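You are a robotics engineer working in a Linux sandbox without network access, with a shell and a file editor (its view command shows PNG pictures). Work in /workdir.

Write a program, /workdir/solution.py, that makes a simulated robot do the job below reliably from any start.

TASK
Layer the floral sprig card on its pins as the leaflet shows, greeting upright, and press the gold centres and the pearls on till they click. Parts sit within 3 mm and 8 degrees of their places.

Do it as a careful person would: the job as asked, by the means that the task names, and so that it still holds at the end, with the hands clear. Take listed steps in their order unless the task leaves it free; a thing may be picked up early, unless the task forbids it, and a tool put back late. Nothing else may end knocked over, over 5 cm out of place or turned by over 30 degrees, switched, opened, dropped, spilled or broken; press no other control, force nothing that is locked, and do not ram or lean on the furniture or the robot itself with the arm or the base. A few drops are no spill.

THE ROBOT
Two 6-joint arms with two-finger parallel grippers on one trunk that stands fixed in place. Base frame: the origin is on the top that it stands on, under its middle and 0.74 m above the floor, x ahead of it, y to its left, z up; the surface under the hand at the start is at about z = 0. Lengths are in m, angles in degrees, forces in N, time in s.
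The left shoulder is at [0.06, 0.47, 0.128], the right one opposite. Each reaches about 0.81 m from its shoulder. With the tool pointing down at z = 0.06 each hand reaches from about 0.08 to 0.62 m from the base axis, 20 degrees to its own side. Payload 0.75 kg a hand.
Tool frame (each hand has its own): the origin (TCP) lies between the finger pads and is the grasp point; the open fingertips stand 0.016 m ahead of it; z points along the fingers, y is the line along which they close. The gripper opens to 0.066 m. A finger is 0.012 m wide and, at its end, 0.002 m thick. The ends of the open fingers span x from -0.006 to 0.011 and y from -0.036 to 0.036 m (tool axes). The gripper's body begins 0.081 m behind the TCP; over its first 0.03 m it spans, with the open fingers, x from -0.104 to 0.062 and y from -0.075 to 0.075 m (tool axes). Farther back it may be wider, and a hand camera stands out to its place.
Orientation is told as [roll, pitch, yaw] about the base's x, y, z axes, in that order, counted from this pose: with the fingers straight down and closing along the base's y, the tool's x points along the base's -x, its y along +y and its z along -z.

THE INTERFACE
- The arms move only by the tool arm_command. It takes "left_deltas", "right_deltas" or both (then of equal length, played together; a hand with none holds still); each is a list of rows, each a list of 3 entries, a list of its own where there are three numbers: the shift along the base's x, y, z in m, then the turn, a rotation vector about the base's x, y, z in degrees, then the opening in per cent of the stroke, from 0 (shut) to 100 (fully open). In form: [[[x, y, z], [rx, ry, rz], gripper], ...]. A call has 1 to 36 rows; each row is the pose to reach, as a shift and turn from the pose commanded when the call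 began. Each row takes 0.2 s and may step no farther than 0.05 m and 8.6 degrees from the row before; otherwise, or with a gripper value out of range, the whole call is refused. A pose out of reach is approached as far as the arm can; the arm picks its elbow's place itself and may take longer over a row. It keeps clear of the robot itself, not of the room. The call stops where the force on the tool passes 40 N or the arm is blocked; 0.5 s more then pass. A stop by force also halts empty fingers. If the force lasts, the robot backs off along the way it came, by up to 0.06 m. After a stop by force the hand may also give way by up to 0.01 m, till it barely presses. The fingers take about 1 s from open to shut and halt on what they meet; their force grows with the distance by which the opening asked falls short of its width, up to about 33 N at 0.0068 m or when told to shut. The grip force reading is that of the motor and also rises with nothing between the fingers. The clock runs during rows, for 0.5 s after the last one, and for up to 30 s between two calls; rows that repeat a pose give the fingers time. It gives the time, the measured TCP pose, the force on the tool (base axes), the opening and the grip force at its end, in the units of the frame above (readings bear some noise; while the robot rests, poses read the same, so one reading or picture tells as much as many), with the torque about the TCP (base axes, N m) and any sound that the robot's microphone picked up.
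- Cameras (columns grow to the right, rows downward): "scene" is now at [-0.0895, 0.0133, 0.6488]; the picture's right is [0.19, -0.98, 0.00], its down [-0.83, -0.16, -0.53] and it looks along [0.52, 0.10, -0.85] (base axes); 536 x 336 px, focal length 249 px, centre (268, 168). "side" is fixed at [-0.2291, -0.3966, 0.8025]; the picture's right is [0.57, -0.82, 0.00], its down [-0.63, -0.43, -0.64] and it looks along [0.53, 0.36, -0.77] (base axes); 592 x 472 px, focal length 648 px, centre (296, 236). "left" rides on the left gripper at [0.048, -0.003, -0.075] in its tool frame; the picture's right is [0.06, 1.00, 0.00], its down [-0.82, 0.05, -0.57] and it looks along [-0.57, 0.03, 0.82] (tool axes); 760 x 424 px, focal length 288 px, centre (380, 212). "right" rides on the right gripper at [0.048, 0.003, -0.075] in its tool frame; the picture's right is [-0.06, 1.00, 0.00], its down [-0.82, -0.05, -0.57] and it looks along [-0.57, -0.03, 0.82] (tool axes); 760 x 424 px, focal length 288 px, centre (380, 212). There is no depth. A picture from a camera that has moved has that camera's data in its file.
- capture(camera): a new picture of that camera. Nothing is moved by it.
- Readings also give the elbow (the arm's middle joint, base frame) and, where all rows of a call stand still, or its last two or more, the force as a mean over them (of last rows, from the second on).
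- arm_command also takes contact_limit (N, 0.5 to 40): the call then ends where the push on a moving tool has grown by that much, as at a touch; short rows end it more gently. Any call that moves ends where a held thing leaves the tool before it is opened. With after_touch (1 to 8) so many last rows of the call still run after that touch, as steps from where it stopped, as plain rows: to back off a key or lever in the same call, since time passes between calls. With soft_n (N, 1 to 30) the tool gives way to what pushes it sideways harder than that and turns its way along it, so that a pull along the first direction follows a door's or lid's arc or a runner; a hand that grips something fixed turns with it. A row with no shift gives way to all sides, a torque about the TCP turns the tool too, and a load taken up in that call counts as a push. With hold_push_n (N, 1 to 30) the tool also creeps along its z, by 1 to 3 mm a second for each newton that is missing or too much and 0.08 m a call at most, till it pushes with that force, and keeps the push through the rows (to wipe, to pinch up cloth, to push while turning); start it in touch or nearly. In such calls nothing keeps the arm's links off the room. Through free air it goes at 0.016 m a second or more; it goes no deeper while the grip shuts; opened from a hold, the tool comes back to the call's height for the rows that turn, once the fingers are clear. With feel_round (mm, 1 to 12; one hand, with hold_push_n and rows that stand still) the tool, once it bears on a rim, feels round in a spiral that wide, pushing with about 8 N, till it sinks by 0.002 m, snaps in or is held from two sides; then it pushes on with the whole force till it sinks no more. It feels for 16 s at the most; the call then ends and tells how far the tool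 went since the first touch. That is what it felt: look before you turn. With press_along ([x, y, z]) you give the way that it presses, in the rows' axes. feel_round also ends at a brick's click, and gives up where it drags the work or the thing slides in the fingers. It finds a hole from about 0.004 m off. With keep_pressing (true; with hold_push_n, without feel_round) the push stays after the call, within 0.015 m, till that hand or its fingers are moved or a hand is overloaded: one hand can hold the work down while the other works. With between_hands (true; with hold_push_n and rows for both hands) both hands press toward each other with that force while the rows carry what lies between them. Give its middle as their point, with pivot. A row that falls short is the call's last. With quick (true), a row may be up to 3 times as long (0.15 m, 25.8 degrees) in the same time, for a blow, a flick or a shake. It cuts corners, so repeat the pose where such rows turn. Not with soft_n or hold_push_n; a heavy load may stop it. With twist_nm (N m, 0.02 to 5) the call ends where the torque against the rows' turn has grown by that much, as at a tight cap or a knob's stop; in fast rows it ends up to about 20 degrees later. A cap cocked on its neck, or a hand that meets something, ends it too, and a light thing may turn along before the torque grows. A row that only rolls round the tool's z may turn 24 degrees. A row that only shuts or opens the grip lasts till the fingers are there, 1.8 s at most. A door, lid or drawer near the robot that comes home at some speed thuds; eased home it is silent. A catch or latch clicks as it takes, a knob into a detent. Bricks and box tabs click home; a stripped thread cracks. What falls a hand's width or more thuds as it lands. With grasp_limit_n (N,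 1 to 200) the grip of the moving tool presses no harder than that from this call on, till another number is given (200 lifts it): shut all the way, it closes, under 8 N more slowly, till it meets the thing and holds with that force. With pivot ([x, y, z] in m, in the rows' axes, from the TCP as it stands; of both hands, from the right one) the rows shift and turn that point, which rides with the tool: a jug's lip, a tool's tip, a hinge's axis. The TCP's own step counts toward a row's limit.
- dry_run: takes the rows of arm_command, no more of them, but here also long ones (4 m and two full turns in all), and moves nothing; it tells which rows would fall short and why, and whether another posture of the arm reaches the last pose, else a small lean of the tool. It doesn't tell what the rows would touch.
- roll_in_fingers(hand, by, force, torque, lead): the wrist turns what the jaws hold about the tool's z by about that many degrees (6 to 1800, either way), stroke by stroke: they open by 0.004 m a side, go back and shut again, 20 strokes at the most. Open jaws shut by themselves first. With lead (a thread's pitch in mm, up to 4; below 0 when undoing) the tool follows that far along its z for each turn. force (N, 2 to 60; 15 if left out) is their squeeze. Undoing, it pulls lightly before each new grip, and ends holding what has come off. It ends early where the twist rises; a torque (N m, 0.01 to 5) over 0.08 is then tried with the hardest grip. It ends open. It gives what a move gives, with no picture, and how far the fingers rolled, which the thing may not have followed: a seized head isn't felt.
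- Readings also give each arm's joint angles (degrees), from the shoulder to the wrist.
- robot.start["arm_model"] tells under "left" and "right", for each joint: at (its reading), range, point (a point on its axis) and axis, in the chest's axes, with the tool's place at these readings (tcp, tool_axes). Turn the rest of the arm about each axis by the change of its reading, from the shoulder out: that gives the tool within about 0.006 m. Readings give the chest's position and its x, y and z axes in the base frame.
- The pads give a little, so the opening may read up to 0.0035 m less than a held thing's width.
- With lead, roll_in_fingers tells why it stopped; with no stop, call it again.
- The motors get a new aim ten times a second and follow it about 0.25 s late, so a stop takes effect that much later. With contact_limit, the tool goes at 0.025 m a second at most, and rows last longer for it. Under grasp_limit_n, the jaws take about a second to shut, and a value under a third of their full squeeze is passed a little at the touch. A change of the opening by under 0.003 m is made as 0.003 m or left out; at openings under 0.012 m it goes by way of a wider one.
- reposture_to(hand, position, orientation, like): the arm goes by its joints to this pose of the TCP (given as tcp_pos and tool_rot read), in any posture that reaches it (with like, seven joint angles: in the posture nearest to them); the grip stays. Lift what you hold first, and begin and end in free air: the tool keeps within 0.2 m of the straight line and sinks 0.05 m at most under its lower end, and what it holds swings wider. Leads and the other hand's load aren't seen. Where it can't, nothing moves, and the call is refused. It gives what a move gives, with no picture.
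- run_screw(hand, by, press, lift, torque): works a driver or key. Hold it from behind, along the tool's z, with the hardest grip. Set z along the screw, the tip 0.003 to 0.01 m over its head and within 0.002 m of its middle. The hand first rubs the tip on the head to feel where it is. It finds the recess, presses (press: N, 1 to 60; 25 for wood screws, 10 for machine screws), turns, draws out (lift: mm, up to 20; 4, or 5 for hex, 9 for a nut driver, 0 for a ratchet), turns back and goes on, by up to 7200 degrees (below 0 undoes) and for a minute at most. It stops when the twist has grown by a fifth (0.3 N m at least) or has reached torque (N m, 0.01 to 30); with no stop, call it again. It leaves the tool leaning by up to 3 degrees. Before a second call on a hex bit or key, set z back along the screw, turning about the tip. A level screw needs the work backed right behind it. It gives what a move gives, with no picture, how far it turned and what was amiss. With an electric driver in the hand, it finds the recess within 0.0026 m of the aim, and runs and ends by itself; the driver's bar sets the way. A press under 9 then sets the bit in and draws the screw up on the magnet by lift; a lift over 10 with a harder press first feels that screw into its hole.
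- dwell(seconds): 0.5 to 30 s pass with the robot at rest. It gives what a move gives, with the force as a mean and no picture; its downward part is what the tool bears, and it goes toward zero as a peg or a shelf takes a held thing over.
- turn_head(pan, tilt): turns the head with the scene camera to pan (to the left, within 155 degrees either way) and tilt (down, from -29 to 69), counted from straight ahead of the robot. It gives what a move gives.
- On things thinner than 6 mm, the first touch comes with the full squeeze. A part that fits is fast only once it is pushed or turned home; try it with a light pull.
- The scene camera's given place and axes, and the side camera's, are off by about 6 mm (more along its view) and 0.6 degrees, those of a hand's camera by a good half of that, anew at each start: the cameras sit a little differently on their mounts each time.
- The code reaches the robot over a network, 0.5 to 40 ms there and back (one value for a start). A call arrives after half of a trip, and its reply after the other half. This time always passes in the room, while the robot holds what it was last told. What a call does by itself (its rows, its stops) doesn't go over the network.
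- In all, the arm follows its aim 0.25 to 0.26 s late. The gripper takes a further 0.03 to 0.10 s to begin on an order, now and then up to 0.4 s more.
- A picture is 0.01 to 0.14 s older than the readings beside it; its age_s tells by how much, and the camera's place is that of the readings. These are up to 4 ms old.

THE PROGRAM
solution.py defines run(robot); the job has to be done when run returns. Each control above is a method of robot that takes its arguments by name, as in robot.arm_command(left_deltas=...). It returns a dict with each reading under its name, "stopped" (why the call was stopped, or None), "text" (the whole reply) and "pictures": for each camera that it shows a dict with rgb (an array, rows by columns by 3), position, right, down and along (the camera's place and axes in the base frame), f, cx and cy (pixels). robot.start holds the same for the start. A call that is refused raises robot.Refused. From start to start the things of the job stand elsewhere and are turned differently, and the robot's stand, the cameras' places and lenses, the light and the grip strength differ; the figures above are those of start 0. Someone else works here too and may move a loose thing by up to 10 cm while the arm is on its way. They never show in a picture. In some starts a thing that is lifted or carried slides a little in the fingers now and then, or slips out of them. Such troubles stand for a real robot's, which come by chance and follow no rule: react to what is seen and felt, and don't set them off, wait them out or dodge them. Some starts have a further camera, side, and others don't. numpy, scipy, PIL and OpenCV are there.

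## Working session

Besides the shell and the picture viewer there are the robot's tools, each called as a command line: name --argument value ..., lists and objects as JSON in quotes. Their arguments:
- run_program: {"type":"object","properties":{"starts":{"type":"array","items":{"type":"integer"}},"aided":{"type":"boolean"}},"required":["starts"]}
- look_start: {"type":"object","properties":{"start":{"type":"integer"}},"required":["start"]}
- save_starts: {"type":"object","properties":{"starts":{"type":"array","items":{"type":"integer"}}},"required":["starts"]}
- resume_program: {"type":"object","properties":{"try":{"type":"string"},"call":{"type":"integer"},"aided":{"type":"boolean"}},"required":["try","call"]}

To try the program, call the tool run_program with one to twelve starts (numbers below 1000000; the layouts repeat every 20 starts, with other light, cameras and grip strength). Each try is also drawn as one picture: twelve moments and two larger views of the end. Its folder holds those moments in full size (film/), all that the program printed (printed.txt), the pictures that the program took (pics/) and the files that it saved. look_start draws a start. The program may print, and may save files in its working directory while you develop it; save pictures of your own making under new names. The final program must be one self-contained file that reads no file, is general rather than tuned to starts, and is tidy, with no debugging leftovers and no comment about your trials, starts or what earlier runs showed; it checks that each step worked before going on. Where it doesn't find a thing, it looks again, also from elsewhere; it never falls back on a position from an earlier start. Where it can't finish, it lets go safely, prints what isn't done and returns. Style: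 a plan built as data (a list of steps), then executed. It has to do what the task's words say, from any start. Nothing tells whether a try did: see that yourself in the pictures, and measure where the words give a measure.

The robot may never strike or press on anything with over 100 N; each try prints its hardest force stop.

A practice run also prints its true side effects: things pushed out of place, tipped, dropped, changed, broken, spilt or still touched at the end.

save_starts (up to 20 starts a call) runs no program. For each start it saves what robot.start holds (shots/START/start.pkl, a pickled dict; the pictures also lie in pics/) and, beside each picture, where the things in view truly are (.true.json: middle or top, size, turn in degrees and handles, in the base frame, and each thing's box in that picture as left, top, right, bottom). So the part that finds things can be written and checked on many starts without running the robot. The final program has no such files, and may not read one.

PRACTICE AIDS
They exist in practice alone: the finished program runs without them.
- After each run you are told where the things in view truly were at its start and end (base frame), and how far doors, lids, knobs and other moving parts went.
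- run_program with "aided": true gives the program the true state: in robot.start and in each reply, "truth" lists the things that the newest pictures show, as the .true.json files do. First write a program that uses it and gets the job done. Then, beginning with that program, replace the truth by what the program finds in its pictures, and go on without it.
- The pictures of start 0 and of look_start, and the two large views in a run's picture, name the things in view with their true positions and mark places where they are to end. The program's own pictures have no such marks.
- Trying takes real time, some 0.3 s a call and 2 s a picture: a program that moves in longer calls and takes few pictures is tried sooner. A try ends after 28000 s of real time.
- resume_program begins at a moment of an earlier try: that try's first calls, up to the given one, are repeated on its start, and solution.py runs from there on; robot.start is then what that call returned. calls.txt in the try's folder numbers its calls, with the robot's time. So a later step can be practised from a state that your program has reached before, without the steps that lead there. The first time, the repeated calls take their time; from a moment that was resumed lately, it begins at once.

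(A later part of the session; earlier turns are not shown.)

```bash
cd /workdir && ls runs | tail -8 && cat runs/024_start22/printed.txt | cut -c1-220 | sed -n 1,200p
```

```text
020_start0
021_start0
022_start0
023_start0
024_start21
024_start22
024_start25
024_start28
  look 0 call 10 l at [-20. -15.  88.] innov [-0.63 -4.22 -1.39] hits 171 / 190
  look 1 call 12 l at [-60.  -1.  59.] innov [-0.34 -0.42 -0.08] hits 215 / 225
  look 2 call 14 l at [-171.   39.   77.] innov [-1.01 -2.47  0.57] hits 151 / 176
   examine stem True 244 245 moved [1.3 3.  0. ] to [-230.2  137.    21. ] [-0.   0.   0.1]
  look 3 call 16 l at [-151.  135.  125.] innov [-0.7   0.21  0.16] hits 324 / 327
   examine centre 1 True 51 60 moved [ 4.6 -0.8 -0. ] to [ -0.5 102.1   9. ] [-0.  -0.  -5.7]
   examine centre 2 True 57 74 moved [ 0.2  0.3 -0. ] to [-176.9  170.3    9. ] [ 0.   0.  -2.9]
   examine centre 3 True 61 74 moved [-0.3  0.2 -0. ] to [-142.4  170.1    9. ] [ 0.   0.  -2.9]
   examine pearl 1 False 0 0 moved [0. 0. 0.] to [  9.9 161.9   9. ] [ 0.   0.  -2.9]
   examine pearl 2 False 0 0 moved [0. 0. 0.] to [  9.9 161.9   9. ] [ 0.   0.  -2.9]
  look 4 call 22 r at [ 13. -22.  89.] innov [-7.57 -8.52 -1.01] hits 254 / 285
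  look 5 call 24 r at [60.  1. 60.] innov [-0.18 -0.03  0.16] hits 353 / 384
   examine large yellow True 63 65 moved [2.1 2.3 0. ] to [216.2 135.1  21. ] [ 0.   0.  -0.2]
   examine small pink True 62 65 moved [0.1 0.3 0. ] to [145.1 -41.   21. ] [-0.   0.   0.1]
   examine small yellow True 64 65 moved [1.5 1.4 0. ] to [145.1  47.1  21. ] [ 0.   0.  -0.1]
  look 6 call 26 r at [169.  40.  75.] innov [ 0.1   0.33 -0.29] hits 382 / 434
   examine small orange True 64 65 moved [1.6 2.2 0. ] to [145.1 135.   21. ] [0. 0. 0.]
  look 7 call 28 r at [151. 135. 124.] innov [ 0.22  0.08 -0.31] hits 205 / 213
   examine pearl 1 True 52 74 moved [ 0.7 -1.9 -0. ] to [-66.  177.2   9. ] [-0.   0.  -2.9]
   examine pearl 2 True 42 59 moved [ 0.7  0.4 -0. ] to [225.9 177.5   9. ] [ 0.   0.  -2.9]
map {'card': [0.0, -0.0], 'mat': [0.0, 50.0], 'panel': [-229.0, -11.0], 'banner': [-2.0, 157.0], 'large pink': [216.0, 46.0], 'large orange': [216.0, -41.0], 'large yellow': [216.0, 135.0], 'small pink': [145.0, -41.0], 
CHECKPOINT 28 step 0 clock 42.6
  look 8 call 32 l at [-197.  -22.  116.] innov [ 0.39 -0.19  0.09] hits 296 / 336
   examine panel True 141 141 moved [-1.3  0.9 -0. ] to [-230.1   -9.9   23. ] [-0. -0.  0.]
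  look 9 call 36 r at [-111.  -10.   85.] innov [ 0.1  -0.8   0.04] hits 288 / 310
  look 10 call 38 r at [-149.  -10.   48.] innov [0.22 0.18 0.38] hits 267 / 284
  look 11 call 40 r at [-156.  -11.   34.] innov [ 0.61 -0.22 -0.59] hits 246 / 266
  settle True xy [1.6 0.1 0.6] z [-6.3 -1.9  0.2] rot [ 0.2 -0.6  0.5] F [12. -5.  2.]
  squeezed (20,) opening 0.9 pinch 28.0
  look 12 call 50 l at [-46. -12. 125.] innov [-0.05 -0.22 -0.25] hits 258 / 322 grip [-2.73 -2.54 71.68] is [-5.27  3.46 71.11] [  0.3 -20.8   0.4] 178 208
  settle True xy [2.8 0.7 0.3] z [-10.3  -3.4   0.4] rot [ 0.9  0.8 -0.5] F [ 3. -2.  1.]
  look 13 call 53 l at [-46. -12. 125.] innov [ 0.11 -0.03  0.16] hits 290 / 411 grip [-2.88 -1.83 71.94] is [-3.83  1.51 60.68] [  0.1 -20.5   0.4] 182 226
  settle True xy [1.2 0.6] z [-7.1  0.7] rot [ 0.6  1.1 -0.6] F [ 4. -1.  1.]
  look 14 call 55 l at [-45. -12. 125.] innov [ 0.48 -0.02  0.01] hits 317 / 373 grip [-2.9  -1.67 71.66] is [-2.59  0.53 53.66] [ -0.4 -21.2   0.7] 181 223
  settle True xy [0.8 0.1 0.4 1.  0.5] z [0.4 1.1 1.  0.1 0.9] rot [ 0.8  0.7 -0.3] F [-0. -0.  1.]
  look 15 call 60 l at [-45. -12. 125.] innov [ 0.28 -0.02  0.06] hits 311 / 378 grip [-2.83 -1.85 71.72] is [-3.19  1.21 52.8 ] [ -0.6 -21.    0.6] 189 228
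  look 16 call 62 l at [-45. -12. 125.] innov [-0.22  0.06  0.04] hits 317 / 379 grip [-2.98 -1.62 72.  ] is [-3.07  0.94 48.1 ] [ -1.  -21.3   0.7] 179 228
  settle True xy [0.5 0.7 0.4 0.3] z [-3.4 -3.  -1.3 -0.7] rot [ 1.2  1.1 -0.3] F [ 3. -1.  1.]
  look 17 call 66 l at [-45. -12. 125.] innov [ 0.29 -0.04 -0.13] hits 318 / 381 grip [-2.93 -1.76 71.88] is [-2.47  0.53 45.55] [ -1.3 -21.5   0.8] 177 226
  look 18 call 70 l at [-45. -12. 125.] innov [ 0.28 -0.21 -0.24] hits 185 / 214
   examine panel True 120 120 moved [-0.3 -0.5 -0.6] to [-0.3 -0.5 13.7] [-0.2  0.  -0.3]
PLACED panel [-0.3 -0.5 -0.6] -0.3 truth [([-1.0, -1.0, 15.0], 0.0, 0, [0.014, 0.016])]
panel: done
CHECKPOINT 70 step 1 clock 109.6
 grasp stem left at [-230.   137.1   21. ] yaw -180 lean 0 width 14.2
   examine centre 2 True 73 76 moved [-0.  -0.2 -0. ] to [-176.9  170.1    9. ] [ 0.  -0.  -2.9]
   examine centre 3 True 73 78 moved [ 0.6 -0.1 -0. ] to [-141.8  170.1    9. ] [ 0.  -0.  -2.9]
  look 19 call 74 l at [-232.  137.   52.] innov [-1.25  0.04  0.77] hits 501 / 537
   examine stem True 171 189 moved [-0. -0. -0.] to [-230.  137.   21.] [-0.  -0.   0.2]
  look 20 call 76 l at [-228.  137.   25.] innov [-0.08 -0.2  -0.16] hits 284 / 305
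  settle True xy [1.7 1.  0.6] z [-5.9  0.7  0.7] rot [ 0.7 -0.5 -0. ] F [1. 1. 0.]
  squeezed (7, 0) opening 13.9 pinch 6.9
  settle True xy [0.  0.2 0.5] z [8.  4.9 2.3] rot [-0.2  0.2  0.1] F [ 2.  2. -7.]
  look 21 call 83 l at [-231.  135.   45.] innov [-0.04 -0.01  0.02] hits 210 / 222 grip [-0.41  0.09 -2.14] is [-230.46  135.21   47.49] [-0.2 -2.6 -0.7] 182 193
   examine centre 1 True 54 76 moved [-2.8 -0.9 -0. ] to [ -3.3 101.2   9. ] [ 0.  -0.  -8.6]
  look 22 call 85 l at [-1. 20. 40.] innov [-2.57 -0.08 -1.15] hits 337 / 381 grip [-0.39  0.06 -2.09] is [-0.77 20.23 42.02] [-0.4  0.3 -0.2] 183 193
  settle True xy [3.4 0.4 0.4] z [-4.   1.2  0.7] rot [ 0.4 -0.   0.2] F [ 8.  4. -5.]
   examine small yellow True 56 60 moved [-5.7 -0.  -0. ] to [139.3  47.1  21. ] [ 0.   0.  -0.3]
  look 23 call 88 l at [ 2. 22. 35.] innov [-0.25  0.06  0.14] hits 379 / 437 grip [-0.4   0.07 -2.03] is [ 2.04 21.66 37.41] [-0.4 -0.4 -0.2] 185 193
  settle True xy [0.6 0.7 0.4] z [ 0.6 -0.6 -0.9] rot [0.9 0.  0.1] F [ 7.  3. -1.]
  look 24 call 91 l at [ 2. 21. 37.] innov [-0.02 -0.3  -0.05] hits 376 / 432 grip [-0.41  0.06 -2.  ] is [ 2.21 20.67 38.81] [-0.8 -0.4 -0.1] 183 193
  settle True xy [0.6 0.6] z [-0.8 -0.6] rot [0.7 0.1 0.1] F [ 1.  0. -3.]
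  settle True xy [1.2] z [-0.9] rot [1.  0.  0.1] F [-9. -5.  3.]
  look 25 call 94 l at [ 1. 20. 32.] innov [0.04 0.1  0.14] hits 371 / 424 grip [-0.42  0.05 -2.11] is [ 1.5  20.03 33.65] [-1.4 -0.  -0.1] 184 194
  settle True xy [1.1 0.8 1.1 0.8 0.5] z [-7.5 -6.3 -5.  -2.1  0.8] rot [ 1.1 -0.6  0.5] F [-5. -3.  2.]
  look 26 call 99 l at [ 2. 21. 25.] innov [0.39 0.16 1.51] hits 345 / 401 grip [-0.15 -0.08 -8.85] is [ 2.54 20.58 33.6 ] [-1.6  0.1 -0.3] 168 180
stem: it missed its pins
  TROUBLE truth [([2.0, 0.0, 36.0], 0.0, 0, [0.035, 0.038])]
CHECKPOINT 99 step 1 clock 146.1
  settle True xy [0.  0.3 0.4 0.4 0.7 0.6 0.5] z [19.2 17.9 16.4 11.8  7.7  5.4  2.2] rot [-0.3  0.7  0.1] F [ 7.  3. -5.]
  look 27 call 106 l at [ 1. 20. 40.] innov [-0.19 -0.32 -1.28] hits 344 / 409 grip [ -0.31  -0.07 -10.58] is [ 2.02 20.23 51.02] [-2.7 -0.7 -0.4] 156 175
CHECKPOINT 106 step 1 clock 151.7
  look 28 call 108 l at [-0. 21. 30.] innov [-0.47  0.24 -0.34] hits 342 / 407 grip [ -0.27  -0.07 -10.63] is [ 0.49 20.97 40.56] [0.3 0.1 0.2] 156 175
  settle True xy [2.  0.8 1.2 1.1 0.7 0.3] z [-2.6  1.8 -3.2  2.1 -1.5  0.3] rot [-0.1 -0.   0.2] F [-4. -2.  0.]
  look 29 call 114 l at [ 2. 22. 27.] innov [-0.01 -0.13 -0.22] hits 337 / 399 grip [ -0.27  -0.08 -10.66] is [ 2.79 21.09 37.53] [ 0.4 -0.3 -0.2] 154 175
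  settle True xy [0.3] z [0.5] rot [-0.3 -0.   0.2] F [-4. -2.  0.]
  settle True xy [0.1 0.2] z [-1.2 -1. ] rot [-0.2 -0.2  0.2] F [-5. -2.  3.]
  look 30 call 117 l at [ 1. 21. 23.] innov [-0.09 -0.2  -0.3 ] hits 341 / 394 grip [ -0.26  -0.14 -11.11] is [ 1.94 20.52 33.68] [-2.2  0.1 -0.1] 162 176
  settle False xy [0.5 1.2 0.9 0.8 0.8] z [-7.5 -4.3 -2.3 -1.5 -1.4] rot [ 2.3 -0.1  0.1] F [-1.  0.  6.]
  look 31 call 122 l at [ 2. 21. 16.] innov [-0.01  0.07 -0.32] hits 306 / 372 grip [ -0.39  -0.11 -17.67] is [ 3.33 20.83 33.74] [-2.7  0.3 -0.3] 145 162
stem: it missed its pins
  TROUBLE truth [([3.0, 0.0, 36.0], 0.0, 0, [0.035, 0.038])]
CHECKPOINT 122 step 1 clock 167.2
  settle True xy [0.  0.7 0.7 0.6 1.2 0.5 0.3 0.1 0.6 0.3] z [27.8 23.6 20.3 17.  13.2 11.1  9.3  5.6  3.  -1.1] rot [-0.6  1.6  0. ] F [11.  5. -4.]
  look 32 call 132 l at [ 2. 21. 46.] innov [ 0.03 -0.04  0.63] hits 347 / 401 grip [ -0.4   -0.16 -17.58] is [ 2.97 20.34 63.23] [-2.8 -1.3 -0.4] 144 162
CHECKPOINT 132 step 1 clock 175.6
  look 33 call 134 l at [ 1. 22. 25.] innov [-0.26 -0.22  0.06] hits 324 / 382 grip [ -0.38  -0.16 -17.63] is [ 2.55 20.3  42.27] [-0.2  0.  -0.2] 144 162
  settle True xy [0.9 0.6] z [-4.3  0.5] rot [ 0.2 -0.7  0. ] F [-5. -2.  2.]
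  look 34 call 136 l at [ 0. 23. 20.] innov [-0.15  0.12 -0.24] hits 312 / 377 grip [ -0.36  -0.16 -17.69] is [ 1.77 21.12 37.34] [-0.1  0.5 -0. ] 143 162
  settle True xy [0.7 0.2 0.6 0.7 0.4] z [ 0.7  1.1  0.5 -2.6  0.6] rot [ 0.3 -0.6 -0. ] F [-3. -1.  3.]
  settle False xy [0.7 0.7 0.9 0.9 0.9] z [-1.5 -1.4 -1.4 -1.4 -1.4] rot [ 0.4 -0.7 -0. ] F [-3. -2.  8.]
  look 35 call 146 l at [ 1. 23. 16.] innov [ 0.18 -0.25 -0.04] hits 315 / 375 grip [ -0.36  -0.16 -17.96] is [ 3.02 21.16 34.18] [-1.4  0.4 -0. ] 152 165
stem: it missed its pins
  TROUBLE truth [([3.0, 1.0, 36.0], 0.0, 1, [0.034, 0.038])]
CHECKPOINT 146 step 1 clock 188.9
  settle True xy [0.  0.5 0.7 1.6 1.1 1.3 0.4 0.5] z [27.6 24.1 18.9 17.5 13.6  8.8  5.1  1.8] rot [-0.7  1.3 -0.2] F [ 8.  3. -4.]
  look 36 call 154 l at [ 1. 23. 42.] innov [-0.17 -0.07  0.23] hits 339 / 416 grip [ -0.38  -0.21 -17.73] is [ 2.43 21.38 60.06] [-1.2 -1.   0.1] 145 164
CHECKPOINT 154 step 1 clock 195.4
  look 37 call 156 l at [-0. 23. 23.] innov [0.12 0.08 0.25] hits 322 / 386 grip [ -0.37  -0.17 -17.85] is [ 1.3  21.09 40.49] [ 0.5  0.6 -0.1] 144 164
  settle False xy [1.2 1.5 1.  0.7 0.8 0.7 0.9] z [-2.5  2.7 -1.5  0.6  1.4 -0.8 -1.1] rot [-0.2 -0.7 -0.3] F [ 3.  1. -2.]
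  look 38 call 163 l at [-0. 23. 21.] innov [-0.17  0.11 -0.47] hits 320 / 387 grip [ -0.38  -0.18 -17.88] is [ 1.48 21.06 38.64] [0.2 0.3 0.3] 145 164
  settle True xy [1.  0.1] z [-0.6 -0.9] rot [-0.  -0.4 -0.1] F [-1. -0. -3.]
  settle False xy [0.5 0.2 0.2 0.3 0.4] z [-1.9 -1.7 -1.7 -1.6 -1.7] rot [ 0.1 -0.5 -0.1] F [-10.  -4.   7.]
  look 39 call 170 l at [ 1. 23. 17.] innov [ 0.08 -0.49  0.1 ] hits 325 / 376 grip [ -0.34  -0.12 -18.13] is [ 2.41 20.72 34.51] [1.2 0.3 0.1] 148 162
stem: it missed its pins
  TROUBLE truth [([3.0, 0.0, 36.0], 0.0, 2, [0.034, 0.039])]
CHECKPOINT 170 step 1 clock 213.2
  settle True xy [0.  0.8 1.8 0.3 0.4 0.7 0.4 0.2 0.7 0.8] z [27.4 23.7 20.8 19.3 17.  13.9  9.8  6.7  4.1 -0.3] rot [-0.8  1.8 -0. ] F [ 9.  4. -5.]
  look 40 call 180 l at [ 1. 23. 45.] innov [ 0.05 -0.28  0.26] hits 346 / 422 grip [ -0.39  -0.2  -17.83] is [ 2.42 20.75 62.22] [ 0.2 -1.6  0.2] 145 163
CHECKPOINT 180 step 1 clock 221.6
  look 41 call 182 l at [-0. 23. 22.] innov [ 0.07 -0.12 -0.26] hits 315 / 385 grip [ -0.38  -0.17 -17.94] is [ 1.84 21.06 39.98] [ 0.8  0.4 -0. ] 144 162
  settle True xy [0.7 1.7 0.8 0.9 1.5 0.7 0.5] z [-2.   3.  -0.7 -0.8  2.7 -1.6  0.3] rot [-0.5 -0.1  0. ] F [3. 1. 3.]
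  look 42 call 189 l at [ 1. 24. 20.] innov [-0.08 -0.15 -0.14] hits 319 / 383 grip [ -0.37  -0.18 -17.96] is [ 2.83 21.29 37.53] [ 0.3 -0.1 -0. ] 146 163
  settle True xy [0.3] z [0.5] rot [-0.2 -0.2  0. ] F [3. 1. 3.]
  settle False xy [0.5 0.6 0.6 0.7 0.7] z [-2.  -1.9 -1.9 -1.8 -1.8] rot [-0.1 -0.5  0. ] F [-9. -4.  7.]
  look 43 call 195 l at [ 1. 23. 17.] innov [0.   0.09 0.09] hits 314 / 374 grip [ -0.33  -0.11 -18.17] is [ 2.62 20.81 34.59] [ 1.6  0.3 -0. ] 149 162
stem: it missed its pins
  TROUBLE truth [([3.0, 1.0, 36.0], 0.0, 2, [0.034, 0.039])]
CHECKPOINT 195 step 1 clock 237.7
  settle True xy [0.  0.8 1.4 1.6 1.7 0.1 1.1 0.8 1.1 0.9] z [27.4 24.5 21.3 20.3 17.5 13.8  9.1  4.7  2.5 -1.7] rot [-0.6  1.7  0.2] F [11.  5. -2.]
  look 44 call 205 l at [-0. 23. 46.] innov [-0.21 -0.02 -0.08] hits 337 / 419 grip [ -0.37  -0.2  -17.88] is [ 1.12 20.23 63.28] [ 0.3 -1.3 -0.2] 142 163
CHECKPOINT 205 step 1 clock 246.1
  look 45 call 207 l at [-1. 22. 22.] innov [-0.11  0.03  0.02] hits 327 / 378 grip [ -0.37  -0.17 -17.96] is [ 0.8  19.62 39.97] [ 0.5  0.2 -0.2] 143 163
  settle True xy [2.3 0.4 0.4] z [-2.   3.2 -0.3] rot [-0.6 -0.2  0.1] F [ 7.  2. -6.]
  look 46 call 210 l at [ 1. 24. 20.] innov [ 0.15 -0.26 -0.12] hits 322 / 384 grip [ -0.37  -0.18 -17.99] is [ 2.51 21.28 38.25] [ 0.4 -0.1 -0.1] 143 163
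  settle True xy [0.1] z [-0.2] rot [-0.2 -0.2  0.1] F [ 7.  2. -6.]
  settle False xy [0.6 1.2 1.2 1.2 1.1] z [-2.1 -1.7 -1.8 -1.8 -1.8] rot [-0.4 -0.4  0.2] F [-6. -3.  8.]
  look 47 call 216 l at [ 1. 24. 17.] innov [0.07 0.25 0.14] hits 322 / 378 grip [ -0.34  -0.18 -18.08] is [ 3.12 21.51 34.54] [ 0.   0.5 -0.2] 150 165
stem: it missed its pins
  TROUBLE truth [([3.0, 1.0, 36.0], 0.0, 2, [0.034, 0.039])]
CHECKPOINT 216 step 1 clock 256.1
  settle True xy [0.  0.2 0.4 0.9 0.4 0.2 0.5 1.4 1.2] z [27.3 23.5 21.  16.9 14.3 10.9  7.9  3.4  1.6] rot [-0.4  1.5 -0.1] F [ 5.  2. -4.]
  look 48 call 225 l at [ 1. 23. 42.] innov [-0.05 -0.04  0.1 ] hits 336 / 415 grip [ -0.35  -0.14 -18.02] is [ 1.86 20.47 60.28] [ 1.6 -1.3 -0.1] 142 163
CHECKPOINT 225 step 1 clock 263.6
  look 49 call 227 l at [-1. 24. 22.] innov [ 0.08 -0.17 -0.18] hits 337 / 387 grip [ -0.37  -0.18 -18.03] is [ 1.11 21.72 40.25] [-0.8  0.4  0. ] 144 162
  settle True xy [1.5 0.2] z [-2.2 -0.5] rot [0.8 0.4 0.2] F [ 8.  4. -5.]
  look 50 call 229 l at [ 1. 23. 21.] innov [-0.1  -0.1  -0.06] hits 330 / 383 grip [ -0.35  -0.16 -18.07] is [ 2.5  21.31 38.47] [-0.1 -0.7 -0.2] 144 161
  settle True xy [0.1] z [-0.5] rot [0.3 0.4 0.2] F [ 8.  4. -5.]
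  settle False xy [0.3 0.3 0.2 0.2 0.3] z [-1.8 -1.8 -1.7 -1.7 -1.7] rot [ 0.4 -0.1  0.4] F [-4. -3. 11.]
  look 51 call 235 l at [ 0. 23. 16.] innov [-0.01 -0.    0.15] hits 325 / 371 grip [ -0.33  -0.11 -18.19] is [ 2.18 20.81 34.49] [ 0.6  0.1 -0.3] 148 162
  settle False xy [0.3 0.3 0.3 0.5 0.6] z [-8.3 -8.2 -8.2 -8.3 -8.3] rot [-0.7 -0.3  0.7] F [-14.  -7.  18.]
  look 52 call 240 l at [ 1. 23. 16.] innov [-0.14  0.09  0.01] hits 317 / 367 grip [ -0.34  -0.17 -18.1 ] is [ 2.36 20.76 34.32] [-1.   0.5 -0.8] 147 162
stem: it missed its pins
  TROUBLE truth [([2.0, 1.0, 36.0], -1.0, 1, [0.034, 0.038])]
CHECKPOINT 240 step 1 clock 275.9
  settle True xy [0.  0.9 0.4 1.2 1.2 0.4 0.2 0.3 0.1] z [27.6 24.4 20.5 18.8 16.  11.5  8.7  5.8  2.4] rot [-0.5  1.3 -0.2] F [ 6.  2. -6.]
  look 53 call 249 l at [ 1. 23. 42.] innov [ 0.02 -0.09  0.15] hits 334 / 406 grip [ -0.37  -0.14 -18.02] is [ 1.9  20.5  59.56] [ 0.8 -1.1 -0.5] 146 163
CHECKPOINT 249 step 1 clock 283.3
  look 54 call 251 l at [-1. 24. 17.] innov [ 0.13 -0.23 -0.06] hits 327 / 376 grip [ -0.35  -0.16 -18.08] is [ 1.4 22.1 34.5] [-0.5  0.8 -0. ] 147 162
  settle True xy [1.4 1.3 1.  0.7 0.3] z [ 3.5 -1.3 -0.5  0.5  0.8] rot [0.7 0.6 0.1] F [ 6.  2. -1.]
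  look 55 call 256 l at [ 1. 23. 19.] innov [ 0.   -0.19 -0.12] hits 335 / 380 grip [ -0.36  -0.18 -18.08] is [ 2.26 21.23 37.07] [-1.  -0.8 -0.2] 146 162
  settle True xy [0.2] z [0.9] rot [1.1 0.5 0.2] F [ 6.  2. -1.]
  settle False xy [0.2 0.2 0.2 0.3 0.3] z [-1.7 -1.7 -1.6 -1.6 -1.6] rot [1.3 0.  0.6] F [-11.  -5.  17.]
  look 56 call 262 l at [ 1. 23. 16.] innov [-0.04  0.16  0.07] hits 322 / 370 grip [ -0.32  -0.18 -18.18] is [ 2.2  21.09 34.29] [-1.7  0.4 -0.6] 147 162
stem: it missed its pins
  TROUBLE truth [([2.0, 1.0, 37.0], -1.0, 0, [0.035, 0.038])]
CHECKPOINT 262 step 1 clock 296.4
  settle True xy [0.  0.4 0.2 0.7 0.4 0.4 0.4 0.6] z [27.7 24.9 21.6 17.6 13.   9.6  6.3  2. ] rot [-0.7  1.5 -0.1] F [12.  6. -5.]
  look 57 call 270 l at [ 1. 23. 42.] innov [-0.05  0.08  0.07] hits 327 / 407 grip [ -0.34  -0.15 -18.08] is [ 2.21 21.3  60.  ] [-0.1 -1.3 -0.5] 141 161
CHECKPOINT 270 step 1 clock 302.9
Gave up: stem failed 8 times. Not done: stem, leaves (pink pin), leaves (orange pin), leaves (yellow pin), large pink (pink pin), large orange (orange pin), large yellow (yellow pin), small pink (pink pin), small orange 
  settle True xy [0.  1.3 0.4] z [6.  3.  0.8] rot [ 0.   0.4 -0.2] F [ 1.  2. -5.]
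calls 279 pics 61 real 609 cpu 9
```

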